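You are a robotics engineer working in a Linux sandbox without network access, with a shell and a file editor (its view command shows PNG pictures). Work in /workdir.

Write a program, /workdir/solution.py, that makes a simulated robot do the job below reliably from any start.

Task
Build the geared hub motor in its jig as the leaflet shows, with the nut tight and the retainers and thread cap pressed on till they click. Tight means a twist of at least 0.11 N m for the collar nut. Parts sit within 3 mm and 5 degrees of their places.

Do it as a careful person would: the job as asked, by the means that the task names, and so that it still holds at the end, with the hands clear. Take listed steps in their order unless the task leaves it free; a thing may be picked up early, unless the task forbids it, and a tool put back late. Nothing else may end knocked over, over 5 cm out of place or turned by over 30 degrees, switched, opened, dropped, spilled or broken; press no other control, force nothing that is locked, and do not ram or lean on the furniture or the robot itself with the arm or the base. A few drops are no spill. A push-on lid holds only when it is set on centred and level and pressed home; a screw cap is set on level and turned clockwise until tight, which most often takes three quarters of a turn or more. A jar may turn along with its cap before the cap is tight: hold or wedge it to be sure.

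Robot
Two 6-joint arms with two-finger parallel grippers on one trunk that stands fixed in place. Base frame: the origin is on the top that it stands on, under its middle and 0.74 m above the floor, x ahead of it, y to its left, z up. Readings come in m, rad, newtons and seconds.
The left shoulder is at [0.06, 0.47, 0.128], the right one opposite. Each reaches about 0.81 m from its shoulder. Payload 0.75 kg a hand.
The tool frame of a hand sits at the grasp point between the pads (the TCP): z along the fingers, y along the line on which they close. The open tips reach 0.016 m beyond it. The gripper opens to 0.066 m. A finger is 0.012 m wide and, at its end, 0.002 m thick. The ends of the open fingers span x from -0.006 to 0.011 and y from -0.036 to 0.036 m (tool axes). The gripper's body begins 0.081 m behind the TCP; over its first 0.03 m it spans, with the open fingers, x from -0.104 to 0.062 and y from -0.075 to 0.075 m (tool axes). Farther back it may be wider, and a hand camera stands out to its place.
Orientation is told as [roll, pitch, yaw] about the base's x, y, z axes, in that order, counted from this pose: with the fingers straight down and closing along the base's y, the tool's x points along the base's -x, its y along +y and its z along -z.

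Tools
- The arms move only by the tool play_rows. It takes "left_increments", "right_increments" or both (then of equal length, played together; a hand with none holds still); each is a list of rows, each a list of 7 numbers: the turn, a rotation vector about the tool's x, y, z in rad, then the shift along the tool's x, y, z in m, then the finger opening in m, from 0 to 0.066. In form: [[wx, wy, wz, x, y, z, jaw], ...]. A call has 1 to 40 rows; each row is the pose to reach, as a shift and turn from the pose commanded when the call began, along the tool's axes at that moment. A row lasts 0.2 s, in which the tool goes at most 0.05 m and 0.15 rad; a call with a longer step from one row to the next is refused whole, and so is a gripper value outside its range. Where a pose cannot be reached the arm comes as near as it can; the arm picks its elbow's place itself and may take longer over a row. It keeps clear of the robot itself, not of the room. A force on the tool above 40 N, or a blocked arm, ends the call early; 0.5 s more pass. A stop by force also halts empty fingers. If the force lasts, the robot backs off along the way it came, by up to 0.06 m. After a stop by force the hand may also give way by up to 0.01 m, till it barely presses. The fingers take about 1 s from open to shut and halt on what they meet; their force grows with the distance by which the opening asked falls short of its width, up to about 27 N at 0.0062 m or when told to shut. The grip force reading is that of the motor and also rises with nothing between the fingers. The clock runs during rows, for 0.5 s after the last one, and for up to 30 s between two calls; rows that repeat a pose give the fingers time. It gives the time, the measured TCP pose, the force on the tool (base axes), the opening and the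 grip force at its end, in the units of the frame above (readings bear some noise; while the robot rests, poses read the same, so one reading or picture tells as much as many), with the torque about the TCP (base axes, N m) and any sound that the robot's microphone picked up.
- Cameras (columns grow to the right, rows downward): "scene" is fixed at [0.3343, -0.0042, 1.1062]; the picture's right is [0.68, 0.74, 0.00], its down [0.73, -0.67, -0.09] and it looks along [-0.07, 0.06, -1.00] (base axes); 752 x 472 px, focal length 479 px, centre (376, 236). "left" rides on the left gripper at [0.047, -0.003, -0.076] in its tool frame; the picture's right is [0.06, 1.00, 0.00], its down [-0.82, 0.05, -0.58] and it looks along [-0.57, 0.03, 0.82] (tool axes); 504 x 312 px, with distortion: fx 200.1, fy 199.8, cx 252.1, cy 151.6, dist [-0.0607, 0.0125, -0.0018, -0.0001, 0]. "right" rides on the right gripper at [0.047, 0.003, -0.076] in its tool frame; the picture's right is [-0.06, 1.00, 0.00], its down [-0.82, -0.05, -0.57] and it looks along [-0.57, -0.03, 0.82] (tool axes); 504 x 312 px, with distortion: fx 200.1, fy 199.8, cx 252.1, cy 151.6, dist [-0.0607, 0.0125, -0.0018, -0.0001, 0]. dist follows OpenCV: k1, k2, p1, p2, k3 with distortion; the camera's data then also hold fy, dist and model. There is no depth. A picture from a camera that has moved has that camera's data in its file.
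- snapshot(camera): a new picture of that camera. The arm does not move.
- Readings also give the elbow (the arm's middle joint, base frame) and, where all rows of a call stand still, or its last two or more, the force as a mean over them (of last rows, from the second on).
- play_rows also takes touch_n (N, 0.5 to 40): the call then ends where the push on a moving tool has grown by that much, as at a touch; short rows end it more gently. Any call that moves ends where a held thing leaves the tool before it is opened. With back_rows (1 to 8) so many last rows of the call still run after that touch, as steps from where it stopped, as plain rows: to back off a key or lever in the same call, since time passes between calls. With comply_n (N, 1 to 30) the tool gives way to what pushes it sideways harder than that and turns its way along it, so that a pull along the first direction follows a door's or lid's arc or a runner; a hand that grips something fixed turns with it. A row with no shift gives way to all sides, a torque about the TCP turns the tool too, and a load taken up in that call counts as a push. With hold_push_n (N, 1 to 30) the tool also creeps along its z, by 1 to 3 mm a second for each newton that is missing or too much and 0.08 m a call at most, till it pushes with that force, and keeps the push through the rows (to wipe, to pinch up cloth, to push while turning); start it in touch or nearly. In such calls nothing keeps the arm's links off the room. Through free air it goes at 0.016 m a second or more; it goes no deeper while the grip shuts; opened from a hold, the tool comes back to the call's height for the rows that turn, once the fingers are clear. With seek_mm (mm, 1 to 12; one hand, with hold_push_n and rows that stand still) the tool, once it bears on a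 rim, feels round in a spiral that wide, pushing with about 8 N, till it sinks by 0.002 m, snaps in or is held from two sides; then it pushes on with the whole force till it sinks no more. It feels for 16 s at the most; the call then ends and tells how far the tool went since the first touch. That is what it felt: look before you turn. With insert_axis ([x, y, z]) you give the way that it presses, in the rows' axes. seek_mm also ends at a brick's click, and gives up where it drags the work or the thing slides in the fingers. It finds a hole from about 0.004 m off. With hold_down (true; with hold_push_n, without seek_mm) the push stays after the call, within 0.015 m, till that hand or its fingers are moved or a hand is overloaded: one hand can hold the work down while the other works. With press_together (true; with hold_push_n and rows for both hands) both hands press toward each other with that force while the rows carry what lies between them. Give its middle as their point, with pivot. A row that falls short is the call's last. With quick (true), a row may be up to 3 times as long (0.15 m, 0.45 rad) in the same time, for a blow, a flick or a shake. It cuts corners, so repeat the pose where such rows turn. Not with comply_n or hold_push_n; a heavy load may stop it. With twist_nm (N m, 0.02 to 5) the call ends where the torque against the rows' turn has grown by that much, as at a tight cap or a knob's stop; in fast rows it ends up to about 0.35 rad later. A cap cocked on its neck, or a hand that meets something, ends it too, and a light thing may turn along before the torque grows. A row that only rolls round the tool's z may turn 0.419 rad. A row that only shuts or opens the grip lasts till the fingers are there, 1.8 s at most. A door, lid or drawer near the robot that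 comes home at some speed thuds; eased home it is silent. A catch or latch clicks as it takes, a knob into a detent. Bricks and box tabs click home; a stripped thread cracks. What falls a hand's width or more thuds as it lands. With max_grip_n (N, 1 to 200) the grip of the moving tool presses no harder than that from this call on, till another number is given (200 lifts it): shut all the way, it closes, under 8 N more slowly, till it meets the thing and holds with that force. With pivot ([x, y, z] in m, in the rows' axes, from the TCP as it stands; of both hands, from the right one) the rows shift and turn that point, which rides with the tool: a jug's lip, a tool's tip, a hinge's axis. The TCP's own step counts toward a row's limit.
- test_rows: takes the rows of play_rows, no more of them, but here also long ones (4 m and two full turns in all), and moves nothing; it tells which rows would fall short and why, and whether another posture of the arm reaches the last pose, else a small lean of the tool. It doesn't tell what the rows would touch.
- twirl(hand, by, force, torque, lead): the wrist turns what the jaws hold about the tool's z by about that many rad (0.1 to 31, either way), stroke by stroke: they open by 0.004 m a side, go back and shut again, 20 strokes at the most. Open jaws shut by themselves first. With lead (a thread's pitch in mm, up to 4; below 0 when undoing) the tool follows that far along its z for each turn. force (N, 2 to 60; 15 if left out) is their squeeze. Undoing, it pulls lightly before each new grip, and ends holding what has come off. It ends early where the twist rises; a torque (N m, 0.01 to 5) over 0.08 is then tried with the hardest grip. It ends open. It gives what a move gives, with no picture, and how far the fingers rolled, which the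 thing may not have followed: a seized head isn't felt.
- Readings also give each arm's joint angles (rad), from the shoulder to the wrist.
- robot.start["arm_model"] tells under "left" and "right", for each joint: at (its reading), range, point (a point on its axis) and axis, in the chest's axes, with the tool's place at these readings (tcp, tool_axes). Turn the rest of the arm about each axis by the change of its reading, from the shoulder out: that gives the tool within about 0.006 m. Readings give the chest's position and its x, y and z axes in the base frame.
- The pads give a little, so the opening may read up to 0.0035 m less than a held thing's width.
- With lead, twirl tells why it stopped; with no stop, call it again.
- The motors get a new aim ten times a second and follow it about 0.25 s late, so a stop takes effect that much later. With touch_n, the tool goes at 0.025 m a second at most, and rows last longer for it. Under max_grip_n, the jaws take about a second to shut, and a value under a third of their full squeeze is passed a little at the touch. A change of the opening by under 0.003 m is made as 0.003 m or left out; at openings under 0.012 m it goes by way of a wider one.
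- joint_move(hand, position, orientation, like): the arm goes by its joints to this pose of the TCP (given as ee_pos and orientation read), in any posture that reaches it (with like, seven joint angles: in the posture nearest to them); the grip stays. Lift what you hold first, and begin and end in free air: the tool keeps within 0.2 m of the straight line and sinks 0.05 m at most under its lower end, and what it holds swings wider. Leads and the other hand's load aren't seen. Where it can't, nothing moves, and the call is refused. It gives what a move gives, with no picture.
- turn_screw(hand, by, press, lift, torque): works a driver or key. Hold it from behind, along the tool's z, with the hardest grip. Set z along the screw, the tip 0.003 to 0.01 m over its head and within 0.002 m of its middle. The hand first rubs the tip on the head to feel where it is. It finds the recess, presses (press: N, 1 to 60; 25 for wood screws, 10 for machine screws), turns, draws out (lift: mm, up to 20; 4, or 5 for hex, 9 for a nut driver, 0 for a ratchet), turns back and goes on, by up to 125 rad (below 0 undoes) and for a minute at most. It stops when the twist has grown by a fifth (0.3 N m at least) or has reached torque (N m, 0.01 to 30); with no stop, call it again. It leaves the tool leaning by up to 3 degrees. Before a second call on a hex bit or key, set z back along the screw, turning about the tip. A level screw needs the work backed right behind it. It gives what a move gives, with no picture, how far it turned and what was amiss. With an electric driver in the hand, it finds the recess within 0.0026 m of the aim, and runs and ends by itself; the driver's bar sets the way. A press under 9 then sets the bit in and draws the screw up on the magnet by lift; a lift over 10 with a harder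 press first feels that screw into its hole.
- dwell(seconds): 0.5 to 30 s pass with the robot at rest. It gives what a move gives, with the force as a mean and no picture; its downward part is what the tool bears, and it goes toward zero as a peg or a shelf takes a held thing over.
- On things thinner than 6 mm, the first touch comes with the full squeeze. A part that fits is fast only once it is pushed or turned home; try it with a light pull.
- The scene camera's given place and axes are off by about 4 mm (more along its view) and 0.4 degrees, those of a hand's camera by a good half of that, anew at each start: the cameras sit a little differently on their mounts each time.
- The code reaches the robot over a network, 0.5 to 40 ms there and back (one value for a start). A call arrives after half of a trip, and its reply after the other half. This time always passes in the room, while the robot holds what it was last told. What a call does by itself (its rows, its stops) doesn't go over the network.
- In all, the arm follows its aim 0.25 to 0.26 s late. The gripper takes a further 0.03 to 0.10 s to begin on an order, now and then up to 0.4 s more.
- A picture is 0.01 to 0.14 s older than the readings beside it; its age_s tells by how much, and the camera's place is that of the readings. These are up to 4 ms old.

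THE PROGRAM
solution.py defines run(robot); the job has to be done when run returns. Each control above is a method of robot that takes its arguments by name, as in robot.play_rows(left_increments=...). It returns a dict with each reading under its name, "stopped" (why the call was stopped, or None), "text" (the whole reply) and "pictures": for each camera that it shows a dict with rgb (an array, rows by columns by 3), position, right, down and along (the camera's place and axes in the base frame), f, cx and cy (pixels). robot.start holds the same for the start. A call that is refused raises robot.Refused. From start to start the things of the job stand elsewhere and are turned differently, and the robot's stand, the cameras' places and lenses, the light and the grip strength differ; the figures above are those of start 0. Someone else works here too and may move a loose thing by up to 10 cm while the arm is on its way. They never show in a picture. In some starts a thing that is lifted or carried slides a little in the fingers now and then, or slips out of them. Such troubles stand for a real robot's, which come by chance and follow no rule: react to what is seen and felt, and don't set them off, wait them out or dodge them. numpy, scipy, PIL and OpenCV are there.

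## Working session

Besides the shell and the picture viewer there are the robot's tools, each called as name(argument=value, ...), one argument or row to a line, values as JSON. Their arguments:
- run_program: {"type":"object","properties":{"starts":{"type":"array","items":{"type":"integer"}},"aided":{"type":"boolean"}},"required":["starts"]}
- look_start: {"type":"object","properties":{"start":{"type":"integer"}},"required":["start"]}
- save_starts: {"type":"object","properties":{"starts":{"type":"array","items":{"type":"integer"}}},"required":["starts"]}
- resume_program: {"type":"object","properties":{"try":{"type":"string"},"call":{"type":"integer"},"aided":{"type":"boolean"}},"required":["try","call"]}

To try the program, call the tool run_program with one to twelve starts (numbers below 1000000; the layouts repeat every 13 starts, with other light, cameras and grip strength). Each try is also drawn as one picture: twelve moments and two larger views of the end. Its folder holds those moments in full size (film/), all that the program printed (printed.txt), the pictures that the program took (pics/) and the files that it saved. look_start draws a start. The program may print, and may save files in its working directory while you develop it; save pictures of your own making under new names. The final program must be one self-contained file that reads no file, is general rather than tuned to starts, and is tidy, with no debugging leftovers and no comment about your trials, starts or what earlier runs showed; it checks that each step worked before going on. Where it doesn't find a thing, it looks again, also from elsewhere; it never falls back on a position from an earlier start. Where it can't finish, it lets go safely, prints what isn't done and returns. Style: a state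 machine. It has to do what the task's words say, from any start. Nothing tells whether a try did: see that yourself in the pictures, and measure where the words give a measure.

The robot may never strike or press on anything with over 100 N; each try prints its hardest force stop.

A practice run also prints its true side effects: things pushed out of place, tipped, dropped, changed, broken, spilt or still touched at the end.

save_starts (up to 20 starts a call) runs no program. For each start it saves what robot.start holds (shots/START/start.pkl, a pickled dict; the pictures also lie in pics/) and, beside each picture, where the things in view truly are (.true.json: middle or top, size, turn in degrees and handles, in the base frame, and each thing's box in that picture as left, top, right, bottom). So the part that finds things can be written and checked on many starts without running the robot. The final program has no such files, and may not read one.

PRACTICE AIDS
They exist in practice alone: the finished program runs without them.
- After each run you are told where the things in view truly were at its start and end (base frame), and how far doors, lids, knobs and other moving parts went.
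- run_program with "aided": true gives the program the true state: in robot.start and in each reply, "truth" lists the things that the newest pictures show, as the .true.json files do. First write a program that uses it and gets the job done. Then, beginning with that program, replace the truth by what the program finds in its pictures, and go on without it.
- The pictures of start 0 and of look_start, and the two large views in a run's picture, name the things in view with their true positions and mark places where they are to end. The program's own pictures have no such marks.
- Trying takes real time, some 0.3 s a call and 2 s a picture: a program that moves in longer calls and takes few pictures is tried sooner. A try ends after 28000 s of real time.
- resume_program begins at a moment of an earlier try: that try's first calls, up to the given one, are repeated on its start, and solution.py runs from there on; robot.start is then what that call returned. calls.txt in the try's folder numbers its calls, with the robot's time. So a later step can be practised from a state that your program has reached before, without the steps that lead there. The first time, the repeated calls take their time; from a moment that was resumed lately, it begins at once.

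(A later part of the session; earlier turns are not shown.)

```bash
cd /workdir && ls src && wc -l src/* && cat src/60_job.py src/70_cell.py
```

```text
10_geometry.py
20_model.py
30_edges.py
35_shapes.py
37_find.py
40_space.py
50_arm.py
60_job.py
70_cell.py
80_plan.py
90_machine.py
   181 src/10_geometry.py
   243 src/20_model.py
   175 src/30_edges.py
   108 src/35_shapes.py
   126 src/37_find.py
    96 src/40_space.py
   380 src/50_arm.py
   163 src/60_job.py
   312 src/70_cell.py
   232 src/80_plan.py
   469 src/90_machine.py
  2485 total


# ---------------------------------------------------------------- the job (mm and degrees)

@dataclass(frozen=True)
class Grip:
    """How a kind of part is held."""
    width: float                # between the pads
    height: float               # of the fingertips over the part's underside
    weight: float = 0           # in N
    spare: float = 14           # by which the jaws open further
    leans: tuple = (0, 10, -10, 20, -20, 30, -30, 40, -40)
    offset: float = 0           # of the fingertips from the part's axis
    roll: float = 0
    lift: float = 40
    force: float = 200
    squash: float = 0           # share of its width by which it gives between the pads
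    facets: int = 15            # the turns at which the jaws can take it
    period: int = 15            # the turns at which it fits its seat
    prod: float = 19            # opening with which the fingertips press on it


GRIPS = {
    "drive cover": Grip(41, 11.5, 1.9, spare=20, prod=36),
    "bearing": Grip(32, 4),
    "axle": Grip(12, 160, 1.6, spare=30, period=90, prod=4),
    "carrier": Grip(16, 24, 4.6, leans=(40, 30, 50, -40, -30), period=120, prod=30),
    "gear": Grip(35, 3, spare=12, leans=(10, 20, 0, 30, -10, 40, -20, -30)),
    "retainer": Grip(14, 3, leans=(10, 20, 0, 30, -10, 40, -20, -30, 50), prod=4),
    "bell": Grip(6, 35, 4.2, spare=16, leans=(-35, -30, -40, 35, 40, 0), offset=42, lift=50, prod=4),
    "stator": Grip(26, 25, 5.8),
    "shell": Grip(14.5, 64.8, 6.4, spare=32, leans=(0, 10, -10), offset=50.4, roll=25, prod=4),
    "top cover": Grip(42, 7.5, 3, spare=20, prod=36),
    "seal": Grip(36, 1.5, force=9, squash=0.025),
    "spacer": Grip(20, 2, prod=16),
    "washer": Grip(30, -1),
    "nut": Grip(20.2, 4, facets=60, prod=16),
    "cap": Grip(18, 3, prod=4),
}


class Fastening(enum.Enum):
    NONE = enum.auto()
    PUSH = enum.auto()
    CLICK = enum.auto()
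    THREAD = enum.auto()


@dataclass(frozen=True)
class Step:
    """One part's way onto its base, as heights of its underside."""
    kind: str
    base: str
    entry: float                # where it meets what guides it
    let_go: float               # how far the hand takes it
    started: float              # from where on it may be let go
    seat: float
    fastening: Fastening = Fastening.NONE


AXLE_FOOT, AXLE_TOP, PEG_TOP = 12, 198, 35
THREAD_PITCH = 1.2 * MM
TIGHT = 0.19

STEPS = [
    Step("drive cover", "jig", 44, 40, 42, 40),
    Step("bearing", "drive cover", 58, 54, 56.7, 50, Fastening.PUSH),
    Step("axle", "bearing", 60, AXLE_FOOT, 16, AXLE_FOOT),
    Step("carrier", "axle", AXLE_TOP, 63, 68, 63),
    *[Step("gear", "carrier", 92, 73, 80, 73)] * 3,
    *[Step("retainer", "carrier", 92, 86.5, 88, 84.5, Fastening.CLICK)] * 3,
    Step("bell", "axle", AXLE_TOP, 73, 83, 73),
    Step("stator", "axle", AXLE_TOP, 100.5, 106, 100.5),
    Step("shell", "axle", AXLE_TOP, 56.5, 61, 45.5),
    Step("top cover", "axle", AXLE_TOP, 133.4, 136, 133.4),
    Step("bearing", "axle", AXLE_TOP, 191, 196.8, 139.8, Fastening.PUSH),
    Step("seal", "axle", AXLE_TOP, 191, 196.8, 149.8, Fastening.PUSH),
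    Step("spacer", "axle", AXLE_TOP, 160, 192, 157.9),
    Step("washer", "axle", AXLE_TOP, 174, 192, 172),
    Step("nut", "axle", AXLE_TOP, 183.6, 190, 176.2, Fastening.THREAD),
    Step("cap", "axle", AXLE_TOP, 191.5, 194, 190.2, Fastening.CLICK),
]

# The things to find, large ones first: their number, the turn after which their outline repeats, and their looks on each rest.
STOCK = {
    "jig": (1, 90, [("jig", 0)]),
    "bell": (1, 0, [("bell", 8), ("bell", 0)]),
    "drive cover": (1, 0, [("drive cover", 0)]),
    "top cover": (1, 0, [("top cover", 0)]),
    "carrier": (1, 120, [("carrier", 0)]),
    "stator": (1, 0, [("stator", 0)]),
    "axle": (1, 0, []),
    "shell": (1, 20, [("shell", 0)]),
    "gear": (3, 0, [("gear", 0)]),
    "bearing": (2, 0, [("bearing", 0)]),
    "washer": (1, 0, [("washer on stand", 14), ("washer", 0)]),
    "seal": (1, 0, [("seal", 0)]),
    "nut": (1, 60, [("nut", 0)]),
    "spacer": (1, 0, [("spacer", 0)]),
    "cap": (1, 0, [("cap", 0)]),
    "retainer": (3, 0, [("retainer", 0)]),
}
HOLDER_SPAN, HOLDER_TOP = 0.085, 8


class Status(enum.Enum):
    LOOSE = enum.auto()
    HELD = enum.auto()
    ASTRAY = enum.auto()
    FITTED = enum.auto()


class Part:
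    """A thing whose place is known."""

    def __init__(self, kind, pose, status=Status.LOOSE):
        self.kind, self.pose, self.home = kind, pose, pose if status is Status.LOOSE else None
        self.status = Status.FITTED if kind == "jig" else status

    @property
    def shape(self):
        return SHAPES[self.kind]

    @property
    def top(self):
        return self.pose.apply(UP * self.shape.height)

    @property
    def middle(self):
        return self.pose.apply(UP * self.shape.height / 2)

    @property
    def toppled(self):
        return tilt_of(self.pose) > 16 * DEG

    @property
    def stand(self):
        """The pose to grip the part in: a slight tilt is taken out, about the place of the grip."""
        rise = UP * GRIPS[self.kind].height * MM
        return self.pose if self.toppled else upright(self.pose.apply(rise) - rise, yaw_of(self.pose))

    def pins(self):
        return [self.pose @ Pose(at_height(pin * MM, 0)) for pin in PINS] if self.kind == "carrier" else []

    def pin_posts(self):
        return [post(pin.p, pin.p[2] + PIN_TOP * MM, 4 * MM) for pin in self.pins()]

    def posts(self):
        slope = np.sin(tilt_of(self.stand))
        ends = [(self.pose.apply(UP * z), radius) for _, radius, *levels in self.shape.tubes for z in levels[not self.toppled:]]
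        return [post(end, end[2] + slope * radius, radius) for end, radius in ends] + self.pin_posts()

    def rest_posts(self):
        """The fixed things that belong to a part where it is first found."""
        point, yaw = self.pose.p, yaw_of(self.pose)
        if self.kind == "jig":
            return [post(point, 0.011, 0.003, (0.073, 0.073), yaw)]
        if self.kind == "axle":
            return [post(point + 0.05 * heading(yaw), 0.008, 0.003, (0.083, 0.029), yaw), post(point, 0.034, 0.003, (0.011, 0.011), yaw),
                    post(point + HOLDER_SPAN * heading(yaw), 0.031, 0.009)]
        if self.kind == "washer" and point[2] > 0.007:
            return [post(point, 0.008, 0.034), post(point, 0.021, 0.006)]
        return []


# ---------------------------------------------------------------- what is known of the bench, and how to learn more

# Survey poses of the right hand: x, y, z, azimuth and lean. The left hand takes their mirror images.
HIGH_VIEWS = [(0.36, -0.40, 0.24, 0, 10), (0.27, -0.27, 0.24, -80, 5), (0.33, -0.12, 0.24, 30, 5), (0.22, -0.10, 0.24, 20, -10),
              (0.20, -0.27, 0.24, 0, -15), (0.15, -0.24, 0.24, 90, 10), (0.17, -0.20, 0.24, 150, 10)]
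LOW_VIEWS = [(0.20, -0.08, 0.15, 140, -5), (0.27, -0.02, 0.15, 90, 0), (0.30, -0.13, 0.17, 30, -25), (0.24, -0.33, 0.12, 80, -20),
             (0.25, -0.27, 0.14, 175, -10), (0.22, -0.40, 0.15, 170, 0), (0.33, -0.27, 0.14, -50, -10), (0.30, -0.40, 0.17, 10, -25)]
PARKED = HIGH_VIEWS[0]
VIEW_GAP = 0.015
SIGHT_LINE = np.array([-np.sin(18 * DEG), 0, np.cos(18 * DEG)])
LEAST_LIKENESS, LEAST_SUPPORT, FALLEN_SUPPORT = 0.6, 0.25, 0.33
SMALL = 20 * MM


def survey_pose(hand, x, y, z, azimuth, lean):
    side = 1 if hand == "right" else -1
    return Pose([x, side * y, z], attitude(side * azimuth * DEG, lean * DEG))


def nearest_views(views, point, count=5):
    """The views that show a point largest and most from above."""
    seeing = [view for view in views if view.sees(point[None], 15)[0] and view.pose.p[2] > point[2]]
    return sorted(seeing, key=lambda view: np.linalg.norm(view.pose.p - point) ** 2 / (view.pose.p - point)[2])[:count]


def standing_freedom(part, shift):
    """How a part that stands on its rest may differ from a guess; the axle leans in its holder."""
    if part.kind == "axle":
        return freedom([shift / 2, shift / 2, 0], [1 * DEG, 1 * DEG, 0])
    if part.status is Status.ASTRAY:
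        return freedom([shift / 2] * 3, [2 * DEG, 2 * DEG, 0])
    return freedom([shift, shift, 0], [0, 0, STOCK[part.kind][1] / 24 * DEG])


def spun(kind, pose):
    """A part's pose at the turns about its axis that its outline can tell apart."""
    return [pose @ upright((0, 0, 0), yaw) for yaw in np.unique(np.arange(-6, 6) * STOCK[kind][1] * DEG / 12)]


def likelier(usual, unusual, lead=0.08):
    """The fit of the usual kind, unless the other one is clearly better."""
    return unusual if unusual.support > usual.support + lead else usual


def carry_along(parts, before, after):
    """Move parts as one with a pose."""
    for part in parts:
        part.pose = (after @ before.inverse() @ part.pose).squared()


class Cell:
    """The arms, the map of the bench and the parts on it."""

    def __init__(self, robot):
        self.arms = {hand: Arm(robot, hand) for hand in HANDS}
        self.bench = BenchMap({hand: arm.model for hand, arm in self.arms.items()})
        self.parts, self.rests, self.phantoms = [], {}, []
        self.fixed = fixed_posts([])

    def having(self, kind, *statuses):
        return [part for part in self.parts if part.kind == kind and (not statuses or part.status in statuses)]

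    def missing(self):
        return [kind for kind, (count, *_) in STOCK.items() if len(self.having(kind)) < count]

    def posts(self, but=None):
        standing = [part for part in self.parts if part is not but and part.status is not Status.HELD]
        return np.array([*self.fixed, *itertools.chain(*self.rests.values(), *(part.posts() for part in standing))])

    def outline_of(self, *parts):
        """The visible outline of parts that move as one with the first of them."""
        riders = [(part, parts[0].pose.inverse() @ part.pose) for part in parts]
        others = [(other, other.pose) for other in self.parts
                  if other not in parts and np.linalg.norm((other.pose.p - parts[0].pose.p)[:2]) < 0.15]

        def outline(view, pose):
            pieces = []
            for part, place in riders:
                own = part.shape.outline(view, pose @ place)
                pieces.append(Outline(place.apply(own.points), own.tangents @ place.R.T, own.contrasts))
            whole = Outline.join(pieces)
            for other, where in others + [(part, pose @ place) for part, place in riders if len(riders) > 1]:
                whole = whole.only(~other.shape.hides(where.local(pose.apply(whole.points)), where.local(view.pose.p)))
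            return whole

        return outline

    # ---- looking

    def look(self, arm):
        view = arm.snapshot()
        if self.bench.views:
            self.bench.locate(view)
        return view

    def park(self, arm):
        arm.travel(survey_pose(arm.hand, *PARKED), self.posts())

    def make_way_for(self, arm):
        for other in self.arms.values():
            if other is not arm and np.linalg.norm(other.pose.p - survey_pose(other.hand, *PARKED).p) > 0.03:
                self.park(other)

    def can_view_from(self, arm, pose):
        posts = self.posts()
        return (arm.posture(pose, posts) is not None and gaps(solid_hand(OPEN), pose, posts).min() > VIEW_GAP
                and arm.foot_gap(pose) > FOOT_GAP)

    def vantages(self, arm, point, distance, count):
        """Poses from which an arm's camera sees a point from different sides."""
        found = {}
        for swing in (-38, 38, 0, -70, 70, -110, 110, -150, 150):
            for lean, further in itertools.product((15, 25, 0, 35, 45, -15), (0, 0.02, 0.04)):
                R = attitude(arm.bearing(point) + swing * DEG, lean * DEG)
                pose = hand_at(point, R, CAMERA_ON_HAND + (distance + further) * SIGHT_LINE)
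                if len(found) < count and self.can_view_from(arm, pose):
                    found[swing] = pose
                    break
        poses = [found[swing] for swing in sorted(found)]
        return min(poses, poses[::-1], key=lambda order: sum(strides(arm.pose, pose, 0.1, 1) for pose in order[:1]))

    def sight(self, point, distance, arm=None, count=2):
        """Views of a point, if possible with the given arm."""
        arms = sorted(self.arms.values(), key=lambda other: (other is not arm, np.linalg.norm(other.shoulder - point)))
        for arm in arms:
            poses = self.vantages(arm, point, distance, count)
            if len(poses) > 1:
                self.make_way_for(arm)
                arm.jaw = OPEN
                return [self.view_from(arm, pose) for pose in poses]
        raise Setback("no arm can look there")

    def view_from(self, arm, pose):
        arm.travel(pose, self.posts())
        return self.look(arm)

    def sweep(self, stations, shift=(0, 0, 0)):
        """Views of the whole bench; each station is raised as far as the things below it need."""
        views = []
        for arm in self.arms.values():
            self.make_way_for(arm)
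            arm.jaw = OPEN
            for station in stations:
                poses = (raised(survey_pose(arm.hand, *station).moved(shift), rise) for rise in np.arange(0, 0.11, 0.02))
                pose = next((pose for pose in poses if self.can_view_from(arm, pose)), None)
                if pose:
                    views.append(self.view_from(arm, pose))
        return views

    def calibrate(self, views):
        """Learn the map, the arms' errors and the fingers' places from the survey's views."""
        self.bench.calibrate(views)
        for arm in self.arms.values():
            own = [view for view in views if view.hand == arm.hand]
            arm.model.fingers, support = find_fingers(own, arm.model.mount, OPEN)
            if support < LEAST_SUPPORT:
                raise Setback(f"the {arm.hand} camera does not show its fingers")

    # ---- taking stock

    def is_free(self, kind, point):
        """Whether a part could stand at a point."""
        taken = np.array([*self.fixed, *itertools.chain(*(part.posts() for part in self.parts))])
        return gaps_aside(point[0], point[1], taken).min() > 0.6 * SHAPES[kind].radius - 4 * MM

    def fit_standing(self, part, views):
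        """Fit a part that stands on its rest within some millimetres of its known place."""
        return best_fit(views, self.outline_of(part), spun(part.kind, part.pose), standing_freedom(part, 3 * MM))

    def likely_places(self, kind, tints):
        """Poses at which the colours suggest a part, with their likeness."""
        if kind == "axle":
            bells = [bell.pose.p for bell in self.having("bell", Status.LOOSE) if bell.pose.p[2] > 0]
            ways = [tints.palest_way(bell, 0.05, 0.115, HOLDER_TOP) for bell in bells]
            return [(upright(bell + HOLDER_SPAN * heading(way), way + np.pi), 1.0) for bell, way in zip(bells, ways)]
        count, _, looks = STOCK[kind]
        return [(Pose(point), likeness) for look, base in looks for point, likeness in tints.places(look, base, count + 5)
                if likeness > LEAST_LIKENESS and self.is_free(kind, point)]

    def standing_finds(self, kind, tints):
        """What may be a part on its rest, found by its colours and placed by its outline; each with a merit."""
        for pose, likeness in self.likely_places(kind, tints):
            part = Part(kind, pose)
            near = nearest_views(tints.views, part.top)
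            if kind == "shell":
                part.pose = best_fit(near, self.outline_of(part), [pose], freedom([0.02, 0.02, 0]), 4000).pose
            fit = self.fit_standing(part, near)
            if fit.support > LEAST_SUPPORT:
                yield likeness + fit.support, Part(kind, fit.pose)

    def ranked(self, finds):
        """The parts found, with the likeliest first; a place that has misled before counts less."""
        def doubt(part):
            return 0.3 * sum(np.linalg.norm(part.middle - point) < 0.01 for point in self.phantoms)

        return [part for _, part in sorted(finds, key=lambda find: doubt(find[1]) - find[0])]

    def admit(self, part):
        self.parts.append(part)
        if part.status is not Status.ASTRAY:
            self.rests.setdefault(part.kind, part.rest_posts())

    def dismiss(self, part):
        self.parts.remove(part)
        self.phantoms.append(part.middle)

    def take_stock(self, views):
        self.parts, self.rests, self.fixed = [], {}, fixed_posts(views)
        tints = TintMap(views)
        for kind in STOCK:
            for part in self.ranked(self.standing_finds(kind, tints)):
                if kind in self.missing() and self.is_free(kind, part.pose.p):
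                    self.admit(part)

    # ---- finding what has fallen

    def without(self, tint, view):
        """A view in which the known things of some tint look like the bench."""
        mask = np.zeros_like(view.covered)
        for part in sorted(self.parts, key=lambda part: part.top[2]):
            if part.kind != "axle" and view.pose.local(part.top)[2] > part.shape.radius:
                pixels = view.pixels(load_balls(part.shape, part.pose)[:, :3])
                cv2.fillConvexPoly(mask, cv2.convexHull(np.int32(np.rint(pixels))), int(tint in tints_on(part.kind)))
        painted = copy.copy(view)
        painted.rgb = np.where(cv2.dilate(mask, None)[..., None], view.bench_colour, view.rgb).astype(np.uint8)
        return painted

    def fit_fallen(self, kind, middle, views):
        """Fit a part that lies anyhow: at each of many tilts in small pictures, then the best of these in the full ones."""
        shape, outline = SHAPES[kind], self.outline_of(Part(kind, Pose(middle)))
        tilts = np.arange(0, 91 if shape.reversible else 181 if shape.radius < SMALL else 46, 22.5) * DEG
        guesses = [Pose(middle, turn(tilt * heading(way))) @ Pose(-UP * shape.height / 2)
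                   for tilt in tilts for way in np.linspace(0, 2 * np.pi, int(15 * np.sin(tilt) + 1.5), endpoint=False)]
        small = [view.shrunk(min(1, 10 * np.linalg.norm(view.pose.p - middle) / shape.radius / view.focal[0])) for view in views]
        wide = freedom(np.array([1, 1, 1.5]) * (1 * MM + 0.15 * shape.radius), [8 * DEG] * 3)
        narrow = freedom([1 * MM + 0.03 * shape.radius] * 3, [5 * DEG] * 3)
        rough = sorted((best_fit(small, outline, [guess], wide, 800) for guess in guesses), key=lambda fit: -fit.merit)[:4]
        fine = [best_fit(views, outline, spun(kind, fit.pose), narrow, 1000) for fit in rough]
        return max(zip(fine, rough), key=lambda pair: pair[0].support + pair[1].support)[0]

    def fallen_finds(self, kind, views, *window):
        """What may be a part that has fallen; each with a merit."""
        for tint in tints_on(kind)[-1:]:
            for point in TintMap([self.without(tint, view) for view in views], *window).blots(tint, SHAPES[kind], self.posts()):
                fit = self.fit_fallen(kind, point, nearest_views(views, point, 3))
                if fit.support > LEAST_SUPPORT:
                    yield LEAST_LIKENESS + fit.support, Part(kind, fit.pose, Status.ASTRAY)

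    def leads(self, kind, views, *window):
        return self.ranked([*self.standing_finds(kind, TintMap(views, *window)), *self.fallen_finds(kind, views, *window)])[:3]

    def confirm(self, part, views):
        """See in close views whether a part that was found is there, and whether it stands on its rest."""
        fit = self.fit_fallen(part.kind, part.middle, views)
        if part.status is Status.ASTRAY:
            part.pose = upright(at_height(Part(part.kind, fit.pose).middle, 0))
        standing = self.fit_standing(part, views)
        fit = likelier(standing, fit)
        part.pose, part.status = fit.pose, Status.LOOSE if fit is standing else Status.ASTRAY
        if part.shape.reversible and tilt_of(part.pose) > 90 * DEG:
            part.pose = part.pose @ Pose(UP * part.shape.height, FINGERS_DOWN)
        return fit.support > (LEAST_SUPPORT if fit is standing else FALLEN_SUPPORT)

    # ---- following the parts

    def fit_held(self, part, hand, view, touched):
        """Fit a part that hangs in the fingers, where it may have slid down or, if it has touched something, swung."""
        grip, lever = GRIPS[part.kind], part.pose.p - hand.apply(TIP - [0, 0, 0.004])
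        aside, roll = (1.5 * MM, 3 * DEG) if grip.offset else (0.2 * MM, 1 * DEG)

        def outline(view, pose):
            own, across = part.shape.outline(view, pose), hand.R[:, 1] @ pose.R
            return Outline(own.points - grip.squash * np.outer(own.points @ across, across), own.tangents, own.contrasts)

        kept = freedom([0.5 * MM, aside, 0.5 * MM], [roll, 3 * DEG, 1 * DEG], hand.R, lever)
        swung = freedom([3 * MM, aside, 3 * MM], [roll, 10 * DEG, 1 * DEG], hand.R, lever)
        down = hand.R @ (-hand.R[2] * [1, 0, 1])
        slid = [part.pose.moved(down * far * MM) for far in range(4, 11, 2)]
        fit = likelier(best_fit([view], outline, [part.pose], kept), best_fit([view], outline, slid, kept), 0.1)
        return likelier(fit, best_fit([view], outline, [part.pose], swung, 3000), 0.12) if touched else fit

    def fit_seated(self, part, guesses, views):
        """Fit a part that was let go on its way to its seat, where it may have caught and tilted."""
        outline, spin = self.outline_of(part), min(STOCK[part.kind][1] / 6, 5) * DEG
        tilt = 1.7 * MM / np.hypot(part.shape.radius, part.shape.height / 2)
        level = best_fit(views, outline, guesses, freedom([1 * MM, 1 * MM, 2 * MM], [1 * DEG, 1 * DEG, spin]))
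        cocked = freedom([1.5 * MM, 1.5 * MM, 2.5 * MM], [tilt, tilt, spin], lever=-UP * part.shape.height / 2)
        lead = 0.2 if abs(level.pose.p[2] - guesses[0].p[2]) < 1.5 * MM else 0.08
        return likelier(level, best_fit(views, outline, [level.pose, guesses[-1]], cocked, 3000), lead)

    def follow(self, parts, views, loose, turns=(), least=LEAST_SUPPORT):
        """Fit parts that move as one and may have taken one of some turns, and move them if the views support it."""
        outline = self.outline_of(*parts)
        fit = best_fit(views, outline, [parts[0].pose], loose)
        if len(turns):
            fit = likelier(fit, best_fit(views, outline, [parts[0].pose @ upright((0, 0, 0), angle) for angle in turns], loose))
        if fit.support > least:
            carry_along(parts, parts[0].pose, fit.pose)

    def follow_axle(self, views):
        """The axle has some play in the jig, and all that is on it leans with it."""
        for axle in self.having("axle", Status.FITTED):
            before = axle.pose
            self.follow([axle], views, freedom([0.3 * MM, 0.3 * MM, 0], [0.6 * DEG, 0.6 * DEG, 0]))
            carry_along([part for part in self.parts if part.status is Status.FITTED and part.pose.p[2] > 0.06], before, axle.pose)

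    def follow_carrier(self, views, least=LEAST_SUPPORT):
        """The carrier turns freely on the axle, with all that is on its pins."""
        parts = [part for kind in ("carrier", "gear", "retainer") for part in self.having(kind, Status.FITTED)]
        self.follow(parts, views, freedom([0.7 * MM, 0.7 * MM, 0], [0, 0, 4 * DEG]), np.arange(-54, 55, 12) * DEG, least)
```

```bash
cd /workdir && cat src/90_machine.py
```

```text
# ---------------------------------------------------------------- the state machine

class State(enum.Enum):
    SURVEY = enum.auto()
    CHOOSE = enum.auto()
    SEARCH = enum.auto()
    INSPECT = enum.auto()
    REACH = enum.auto()
    GRASP = enum.auto()
    CARRY = enum.auto()
    ALIGN = enum.auto()
    INSERT = enum.auto()
    RELEASE = enum.auto()
    CHECK = enum.auto()
    PRESS = enum.auto()
    TIGHTEN = enum.auto()
    SET_ASIDE = enum.auto()
    REVIEW = enum.auto()
    RECOVER = enum.auto()
    FINISH = enum.auto()


# How often a state may be entered for one step.
PATIENCE = {State.SURVEY: 3, State.CHOOSE: 30, State.SEARCH: 9, State.ALIGN: 36, State.INSERT: 22, State.PRESS: 7, State.TIGHTEN: 4}
USUAL_PATIENCE = 14
# What is tried when a part will not go in: a shift (mm) and a turn (degrees). After each round it is set aside and taken anew.
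NUDGES = [(0, 0, 0), (0, 0, 0), (1.2, 0, 5), (-1.2, 0, -5), (0, 1.2, 10), (0, -1.2, -10),
          (0, 0, 0), (0, 0, 0), (1.7, 1.7, 15), (-1.7, -1.7, -15), (1.7, -1.7, 3), (-1.7, 1.7, -3)]
ROUND = 6
LIGHT_PUSH, FIRM_PUSH, HARD_PUSH = 4.5, 13, 27
SEAT_TOLERANCE, TILT_TOLERANCE, PRESSABLE_TILT = 2.2 * MM, 4 * DEG, 16 * DEG
STROKE = 240 * DEG


class Builder:
    """Takes the steps of the leaflet in their order. Each state is a method that returns the next one."""

    def __init__(self, robot):
        self.robot = robot
        self.cell = Cell(robot)
        self.planner = Planner(self.cell)
        self.state, self.done, self.trouble, self.abandoned = State.SURVEY, 0, None, False
        self.begin_step()

    def begin_step(self):
        self.visits = dict.fromkeys(State, 0)
        self.plan, self.lost, self.leads, self.touched, self.fastened = None, None, [], False, False
        self.searches, self.nudges, self.unseen, self.height = 0, 0, 0, 0.0
        self.planner.barred.clear()
        for arm in self.cell.arms.values():
            arm.sounds.clear()

    def run(self):
        while self.state is not State.FINISH:
            self.visits[self.state] += 1
            if self.visits[self.state] > PATIENCE.get(self.state, USUAL_PATIENCE):
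                self.state = self.give_up()
                continue
            try:
                self.state = getattr(self, self.state.name.lower())()
            except (Setback, self.robot.Refused) as trouble:
                self.state, self.trouble = State.RECOVER, str(trouble)
        self.finish()

    @property
    def step(self):
        return STEPS[self.done]

    @property
    def arm(self):
        return self.plan.arm

    @property
    def part(self):
        return self.plan.part

    @property
    def seat(self):
        return self.plan.seat

    # ---- finding the parts

    def survey(self):
        """Look over the bench from above, then from lower down between the things, and learn the arms' errors on the way."""
        cell = self.cell
        shift = np.array([0.015, 0, 0.01]) * (self.visits[State.SURVEY] - 1)
        for arm in cell.arms.values():
            arm.bend()
        views = cell.sweep(HIGH_VIEWS, shift)
        cell.calibrate(views)
        cell.take_stock(views)
        if not {"axle", "bell", "shell"} & set(cell.missing()):
            views += cell.sweep(LOW_VIEWS, shift)
            cell.calibrate(views)
            cell.take_stock(views)
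        return State.SURVEY if {"jig", "axle", "bell", "shell"} & set(cell.missing()) else State.CHOOSE

    def choose(self):
        """Plan the next step. A part that lies astray or out of reach first goes to a better place."""
        if self.abandoned or self.done == len(STEPS):
            return State.FINISH
        step = self.step
        if step.kind in self.cell.missing():
            return State.INSPECT if self.leads else State.SEARCH
        astray, loose = (self.cell.having(step.kind, status) for status in (Status.ASTRAY, Status.LOOSE))
        self.plan = (None if astray else self.planner.direct(step)) or self.planner.detour(step, (astray + loose)[0])
        if self.plan is None:
            return self.lose((astray + loose)[0], "lies where no arm can take it")
        return State.REACH

    def search(self):
        """Look for a missing part: round the place where it was last seen, then all over the bench."""
        cell, kind = self.cell, self.step.kind
        self.searches += 1
        if self.lost and self.searches == 1:
            point = self.lost.pose.p * [1, 1, 0.4]
            self.leads = cell.leads(kind, cell.sight(point, 0.27, count=3), point[:2] - 0.18, point[:2] + 0.18)
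        else:
            stations = LOW_VIEWS if self.searches % 2 else HIGH_VIEWS
            self.leads = cell.leads(kind, cell.sweep(stations, np.array([0.005, 0, 0]) * self.searches))
        return State.CHOOSE

    def inspect(self):
        """Look closely at what may be the missing part."""
        cell, part = self.cell, self.leads.pop(0)
        part.home = part.home or self.lost and self.lost.home
        cell.admit(part)
        if not cell.confirm(part, cell.sight(part.middle, 0.13 + part.shape.radius + part.shape.height / 2, count=3)):
            cell.dismiss(part)
        return State.CHOOSE

    def lose(self, part, how="was not where it should be"):
        self.cell.dismiss(part)
        self.trouble, self.lost, self.leads, self.searches, self.plan = f"the {part.kind} {how}", part, [], 0, None
        return State.SEARCH

    # ---- taking a part

    def reach(self):
        """Bring the open hand over the part, and see whether it is still there."""
        arm, part, grasp = self.arm, self.part, self.plan.grasp
        self.cell.make_way_for(arm)
        arm.jaw = opening(part.kind)
        arm.travel(grasp.moved(self.planner.lift(part) * (UP - at_height(grasp.R[:, 2], 0))), self.cell.posts())
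        fit = self.cell.fit_standing(part, [self.cell.look(arm)])
        if fit.support < LEAST_SUPPORT:
            return self.lose(part)
        part.pose = fit.pose
        if part.status is Status.LOOSE:
            part.home = upright(fit.pose.p, yaw_of(fit.pose))
        if strides(grasp, self.plan.grasp, 5 * MM, 8 * DEG) > 1:
            return State.CHOOSE
        for further in (0, 2 * MM, 4 * MM):
            grasp = self.plan.grasp.moved(further * heading(arm.bearing(part.pose.p)))
            if arm.may_go(*(self.over(grasp, by) for by in np.linspace(self.planner.lift(part), 0, 5))):
                self.plan.held = grasp.inverse() @ part.stand
                return State.GRASP
        self.planner.barred += [self.plan.grasp] * 2
        return State.CHOOSE

    def over(self, pose, by):
        """Where the hand goes to from a grip: a part on a peg or in a seat has to rise straight."""
        return self.arm.over(pose, by) if self.part.pose.p[2] < 4 * MM else raised(pose, by)

    def grasp(self):
        arm, part, grip, goal = self.arm, self.part, GRIPS[self.part.kind], self.plan.grasp
        above = self.over(goal, np.max(part.posts(), 0)[2] - goal.apply(TIP)[2] + 7 * MM)
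        arm.line(above)
        arm.settle(above, across=1.5 * MM, tries=2)
        arm.line(goal, 0.006)
        if arm.pose.p[2] - goal.p[2] > 4.5 * MM:
            raise Setback(f"the fingers met something on their way to the {part.kind}")
        arm.settle(goal, across=1 * MM, height=1 * MM, tries=5)
        arm.grip(0.0, grip.force)
        if not self.holding():
            raise Setback(f"the fingers did not get the {part.kind}")
        view = self.cell.look(arm)
        self.cell.follow([part], [view], standing_freedom(part, 2 * MM))
        hold = (view.pose @ arm.model.fingers).inverse() @ part.pose
        if not grip.offset:
            hold.p[1] -= hold.apply(UP * grip.height * MM)[1]
        lifted, arm.slack.weight = self.over(arm.pose, self.planner.lift(part)), grip.weight
        arm.line(lifted, 0.008)
        if lifted.p[2] - arm.pose.p[2] > 14 * MM:
            arm.line(goal, 0.008, learn=False)
            raise Setback(f"the {part.kind} would not come free")
        self.plan.held, part.status, self.touched = hold, Status.HELD, False
        return State.CARRY

    def holding(self):
        return self.arm.jaw == 0 and abs(self.arm.width - GRIPS[self.part.kind].width * MM) < 4 * MM

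    def carried(self):
        """Where the part is, as far as the hand can tell."""
        return self.arm.pose @ self.plan.hold

    def look_at_hold(self):
        """Measure how the part sits in the fingers."""
        arm, part = self.arm, self.part
        if not self.holding():
            raise Setback(f"the {part.kind} has left the fingers")
        view = self.cell.look(arm)
        hand = view.pose @ arm.model.fingers
        part.pose = hand @ self.plan.held
        fit = self.cell.fit_held(part, hand, view, self.touched)
        if fit.support > LEAST_SUPPORT:
            part.pose, self.plan.held = fit.pose, hand.inverse() @ fit.pose
        arm.load = load_balls(part.shape, self.plan.held)
        return view

    # ---- fitting a part

    def carry(self):
        self.look_at_hold()
        if not self.planner.turn_anew(self.plan):
            self.trouble = f"the {self.part.kind} cannot be fitted as it is held"
            return State.SET_ASIDE
        self.height = self.seat.step.entry * MM
        self.arm.travel(self.plan.hand(self.height + HOVER), self.cell.posts(), 0.7)
        return State.ALIGN

    def nudged(self, z):
        x, y, twist = NUDGES[self.nudges % len(NUDGES)]
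        return self.plan.hand(z, twist * DEG).moved(np.array([x, y, 0]) * MM)

    def align(self):
        """Bring the part level and centred just over where it has to go in."""
        arm, view = self.arm, self.look_at_hold()
        if self.seat.base.kind == "carrier" and self.nudges:
            self.cell.follow_carrier([view], 0.5)
        if self.seat.miss(self.carried().p) > 6 * MM and self.height < self.seat.step.entry * MM - 1 * MM:
            arm.rise(self.seat.step.entry * MM + HOVER - self.carried().p[2])
            self.height = self.seat.step.entry * MM
        near = self.nudged(self.height + 3.5 * MM)
        if tilt_of(self.seat.pose.inverse() @ self.carried()) > 4 * DEG and self.visits[State.ALIGN] % 3:
            arm.line(raised(near, 6 * MM), 0.005)
            return State.ALIGN
        arm.line(near, 0.004)
        arm.settle(near, self.plan.hold.p, tries=4)
        return State.INSERT

    def insert(self):
        """Feel the part into its opening with a light push, then take it down more firmly and in longer steps."""
        arm, step, point = self.arm, self.seat.step, self.plan.hold.p
        started = (step.started + 0.1 * (self.nudges % ROUND)) * MM
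        firm, self.touched = min(FIRM_PUSH, GRIPS[step.kind].force / 2), True
        for floor, stride, most in ((max(started - 0.8 * MM, self.height - 3 * MM), GENTLE_STRIDE, LIGHT_PUSH),
                                    (self.height - 8 * MM, GENTLE_STRIDE, firm), (0, 8 * MM, firm)):
            arm.feed(self.nudged, point, max(floor, step.let_go * MM), stride, most)
            z = self.carried().p[2]
            if z > floor + 0.8 * MM:
                break
        if z < started:
            return State.RELEASE
        self.trouble = f"the {step.kind} would not go in"
        self.height = min(z, step.entry * MM)
        arm.line(self.nudged(self.height + 9 * MM), 0.004, learn=False)
        return self.try_again(State.ALIGN)

    def try_again(self, state):
        self.nudges += 1
        return state if self.nudges % ROUND else State.SET_ASIDE

    def release(self):
        arm, part, seat = self.arm, self.part, self.seat
        held = self.carried()
        if seat.step.base == "bench":
            part.pose, part.status = upright(at_height(held.p, seat.pose.p[2]), yaw_of(held)), Status.LOOSE
        else:
            part.pose, part.status = seat.at(held.p[2]) @ upright((0, 0, 0), yaw_of(held) - yaw_of(seat.pose)), Status.FITTED
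        self.unseen = 0
        arm.ease()
        arm.unload(opening(part.kind))
        arm.line(self.plan.hand(seat.step.entry * MM + HOVER), 0.012, learn=False)
        if tilt_of(self.plan.slant) > TILT_TOLERANCE:
            return self.lose(part, "would not stand upright")
        return State.CHECK if part.status is Status.FITTED else State.REVIEW

    def look_at_work(self, low, high):
        """Views of the work between two heights; the axle and the carrier are followed in them."""
        cell = self.cell
        middle = at_height(cell.having("jig")[0].pose.p, (low + high) / 2)
        views = cell.sight(middle, 0.135 + high - middle[2], self.arm, 2 + 2 * self.unseen)
        if self.step.kind != "axle":
            cell.follow_axle(views)
        if self.step.base == "carrier":
            cell.follow_carrier(views)
        return views

    def review(self):
        """See anew where the seat is, before a part that was set aside is tried again."""
        views = self.look_at_work(self.step.entry * MM, self.step.entry * MM)
        if self.step.base not in ("axle", "carrier"):
            self.cell.follow(self.cell.having(self.step.base, Status.FITTED), views, freedom([1 * MM, 1 * MM, 0]))
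        return State.CHOOSE

    def check(self):
        """See how the part sits, and what it still needs."""
        step, part, seat = self.step, self.part, self.seat
        self.fastened |= any("snap" in sound for arm in self.cell.arms.values() for sound in arm.sounds)
        secured = self.fastened or step.fastening in (Fastening.NONE, Fastening.PUSH)
        left_at, yaw = max(part.pose.p[2], step.seat * MM), yaw_of(part.pose)
        top = (step.seat * MM if part.kind == "shell" else left_at) + part.shape.height
        axle_next = secured and any(later.base == "axle" for later in STEPS[self.done + 1:][:1])
        views = self.look_at_work(top, max(top, AXLE_TOP * MM * axle_next))
        heights = np.linspace(step.seat * MM, left_at, int((left_at - step.seat * MM) / 0.005 + 1.7))
        fit = self.cell.fit_seated(part, [seat.at(z) @ upright((0, 0, 0), yaw - yaw_of(seat.pose)) for z in heights], views)
        if fit.support < LEAST_SUPPORT:
            self.unseen += 1
            return State.CHECK if self.unseen < 2 else self.lose(part)
        part.pose, self.trouble = fit.pose, f"the {part.kind} would not go home"
        tilt = tilt_of(fit.pose) - 0.6 * MM / part.shape.radius
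        levelled = step.fastening is Fastening.PUSH and self.visits[State.PRESS] < 3
        if not self.fastened and (seat.miss(fit.pose.p) > 4 * MM or tilt > (PRESSABLE_TILT if levelled else TILT_TOLERANCE)):
            part.status = Status.ASTRAY
            return State.CHOOSE
        if step.fastening is Fastening.THREAD and not secured:
            return State.TIGHTEN
        if not secured or fit.pose.p[2] > step.seat * MM + SEAT_TOLERANCE or (levelled and tilt > TILT_TOLERANCE):
            return State.PRESS
        home = at_height(fit.pose.p, step.seat * MM)
        part.pose = Pose(home, fit.pose.R) if part.kind == "axle" else upright(home, yaw_of(fit.pose))
        self.done, self.trouble = self.done + 1, None
        self.begin_step()
        return State.CHOOSE

    def press(self):
        """Push the part home with the fingertips."""
        step, part = self.step, self.part
        top, floor = part.top, step.seat * MM + part.shape.height
        clear = max(top[2] + 0.015, step.entry * MM + HOVER)
        arm, hold = self.planner.prod(part, floor, clear)

        def track(z):
            return Pose(at_height(top, z)) @ hold.inverse()

        self.plan.arm = arm
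        self.cell.make_way_for(arm)
        arm.grip(GRIPS[part.kind].prod * MM)
        arm.travel(track(clear), self.cell.posts())
        self.cell.look(arm)
        arm.line(track(top[2] + 4 * MM), 0.005)
        arm.settle(track(top[2] + 4 * MM), hold.p)
        most = HARD_PUSH + 3 * (self.visits[State.PRESS] > 1)
        arm.feed(track, hold.p, floor, 4 * MM, most, most if step.fastening is Fastening.CLICK else FIRM_PUSH)
        part.pose = raised(part.pose, min(arm.pose.apply(hold.p)[2] - top[2], 0))
        arm.ease()
        arm.line(track(clear), 0.012, learn=False)
        return State.CHECK

    def tighten(self):
        """Turn the nut down stroke by stroke with an upright hand, until the twist says that it is tight."""
        nut, seat = self.part, self.step.seat * MM
        arm = self.plan.arm = self.planner.wrench(nut)
        self.cell.make_way_for(arm)
        arm.jaw = opening("nut")
        azimuth = arm.bearing(nut.top) + STROKE / 2
        azimuth += wrap(yaw_of(nut.pose) - azimuth, 60 * DEG)
        arm.travel(hand_at(at_height(nut.top, AXLE_TOP * MM + 0.016), attitude(azimuth), NUT_AXIS), self.cell.posts())
        self.cell.follow([nut], [self.cell.look(arm)], freedom([1 * MM, 1 * MM, 0.5 * MM], [0, 0, 12 * DEG]))
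        azimuth += wrap(yaw_of(nut.pose) - azimuth, 60 * DEG)
        for stroke in range(13):
            goal = hand_at(nut.pose.p + UP * 5.5 * MM, attitude(azimuth), NUT_AXIS)
            if stroke == 0:
                arm.line(goal, 0.005)
            arm.settle(goal, NUT_AXIS, across=1 * MM, height=1.2 * MM)
            arm.grip(0.0)
            if not self.holding():
                raise Setback("the fingers did not get the nut by its flats")
            turned = self.stroke(nut.pose.p[2] - seat > 3 * MM)
            z = max(seat, nut.pose.p[2] - THREAD_PITCH * turned / (2 * np.pi))
            nut.pose = upright(at_height(nut.pose.p, z), yaw_of(nut.pose) - turned)
            arm.grip(opening("nut"))
            if self.fastened:
                break
            azimuth += wrap(yaw_of(nut.pose) - azimuth, 60 * DEG)
            arm.spin(-turned)
        arm.rise(0.035)
        return State.CHECK

    def stroke(self, running_free):
        """One clockwise stroke; the steps get shorter as the twist grows."""
        arm, turned, twist = self.arm, 0.0, 0.0
        while turned < STROKE - 1 * DEG or twist > 0.1 and turned < STROKE + 30 * DEG:
            by = (6 if twist > 0.1 else 120 if running_free else 20) * DEG
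            arm.spin(by)
            turned, twist = turned + by, arm.torque[2]
            if twist > TIGHT:
                arm.play([arm.aim] * 4)
                if arm.torque[2] > TIGHT - 0.02:
                    self.fastened = True
                    arm.spin(-2 * DEG)
                    break
        return turned

    # ---- when something goes wrong

    def guided(self):
        """Whether the held part is on the way into its seat."""
        point = self.carried().p
        return self.seat.miss(point) < 6 * MM and point[2] < self.seat.step.entry * MM + 2 * HOVER

    def set_aside(self):
        """Take the held part to the bench, which sets it level again."""
        if self.guided():
            self.arm.line(self.plan.hand(self.seat.step.entry * MM + HOVER), 0.008, learn=False)
        self.part.pose = self.carried()
        self.plan = self.planner.detour(self.step, self.part, self.plan) or self.plan
        return State.CARRY

    def recover(self):
        """Back off, and go on from what the hand has."""
        if self.plan is None:
            return State.CHOOSE if self.cell.having("jig") else State.SURVEY
        arm, part = self.arm, self.part
        if part.status is not Status.HELD:
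            if arm.jaw == 0:
                arm.unload(opening(part.kind))
            arm.line(self.over(arm.pose, 0.03), 0.01, learn=False)
            if part.status is Status.FITTED:
                return State.CHECK
            self.planner.barred.append(self.plan.grasp)
            return State.CHOOSE
        part.pose, guided, self.touched = self.carried(), self.guided(), True
        if self.holding():
            self.height = min(part.pose.p[2], self.seat.step.entry * MM)
            arm.rise(0.01)
            return self.try_again(State.ALIGN if guided else State.CARRY)
        if guided:
            return State.RELEASE
        arm.unload(opening(part.kind))
        arm.rise(0.02)
        return self.lose(part, "slipped out of the fingers")

    def give_up(self):
        """End the work; a part that is still held is first taken to the bench."""
        self.trouble = self.trouble or f"too many tries to {self.state.name.lower()}"
        if self.abandoned or not self.cell.having(self.step.kind, Status.HELD):
            return State.FINISH
        self.abandoned, self.visits = True, dict.fromkeys(State, 0)
        return State.SET_ASIDE

    def let_go(self):
        """Lower the held part until it bears on something, and open the hand."""
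        arm, start = self.arm, self.carried()
        arm.feed(lambda z: raised(start, z - start.p[2]) @ self.plan.hold.inverse(), self.plan.hold.p, 0.0, 6 * MM, LIGHT_PUSH)
        self.part.pose, self.part.status = self.carried(), Status.ASTRAY
        arm.ease()
        arm.unload(opening(self.part.kind))
        arm.rise(0.04)

    def finish(self):
        """Clear the hands away, and say what is not done."""
        chores = [functools.partial(self.cell.park, arm) for arm in sorted(self.cell.arms.values(), key=lambda arm: abs(arm.pose.p[1]))]
        for chore in [self.let_go] * any(part.status is Status.HELD for part in self.cell.parts) + chores:
            try:
                chore()
            except (Setback, self.robot.Refused) as trouble:
                print(f"While clearing the hands away, {trouble}.")
        if self.done < len(STEPS):
            print(f"Stopped: {self.trouble}. Not fitted: {', '.join(step.kind for step in STEPS[self.done:])}.")
        else:
            print("The hub motor is built.")


def run(robot):
    Builder(robot).run()
```

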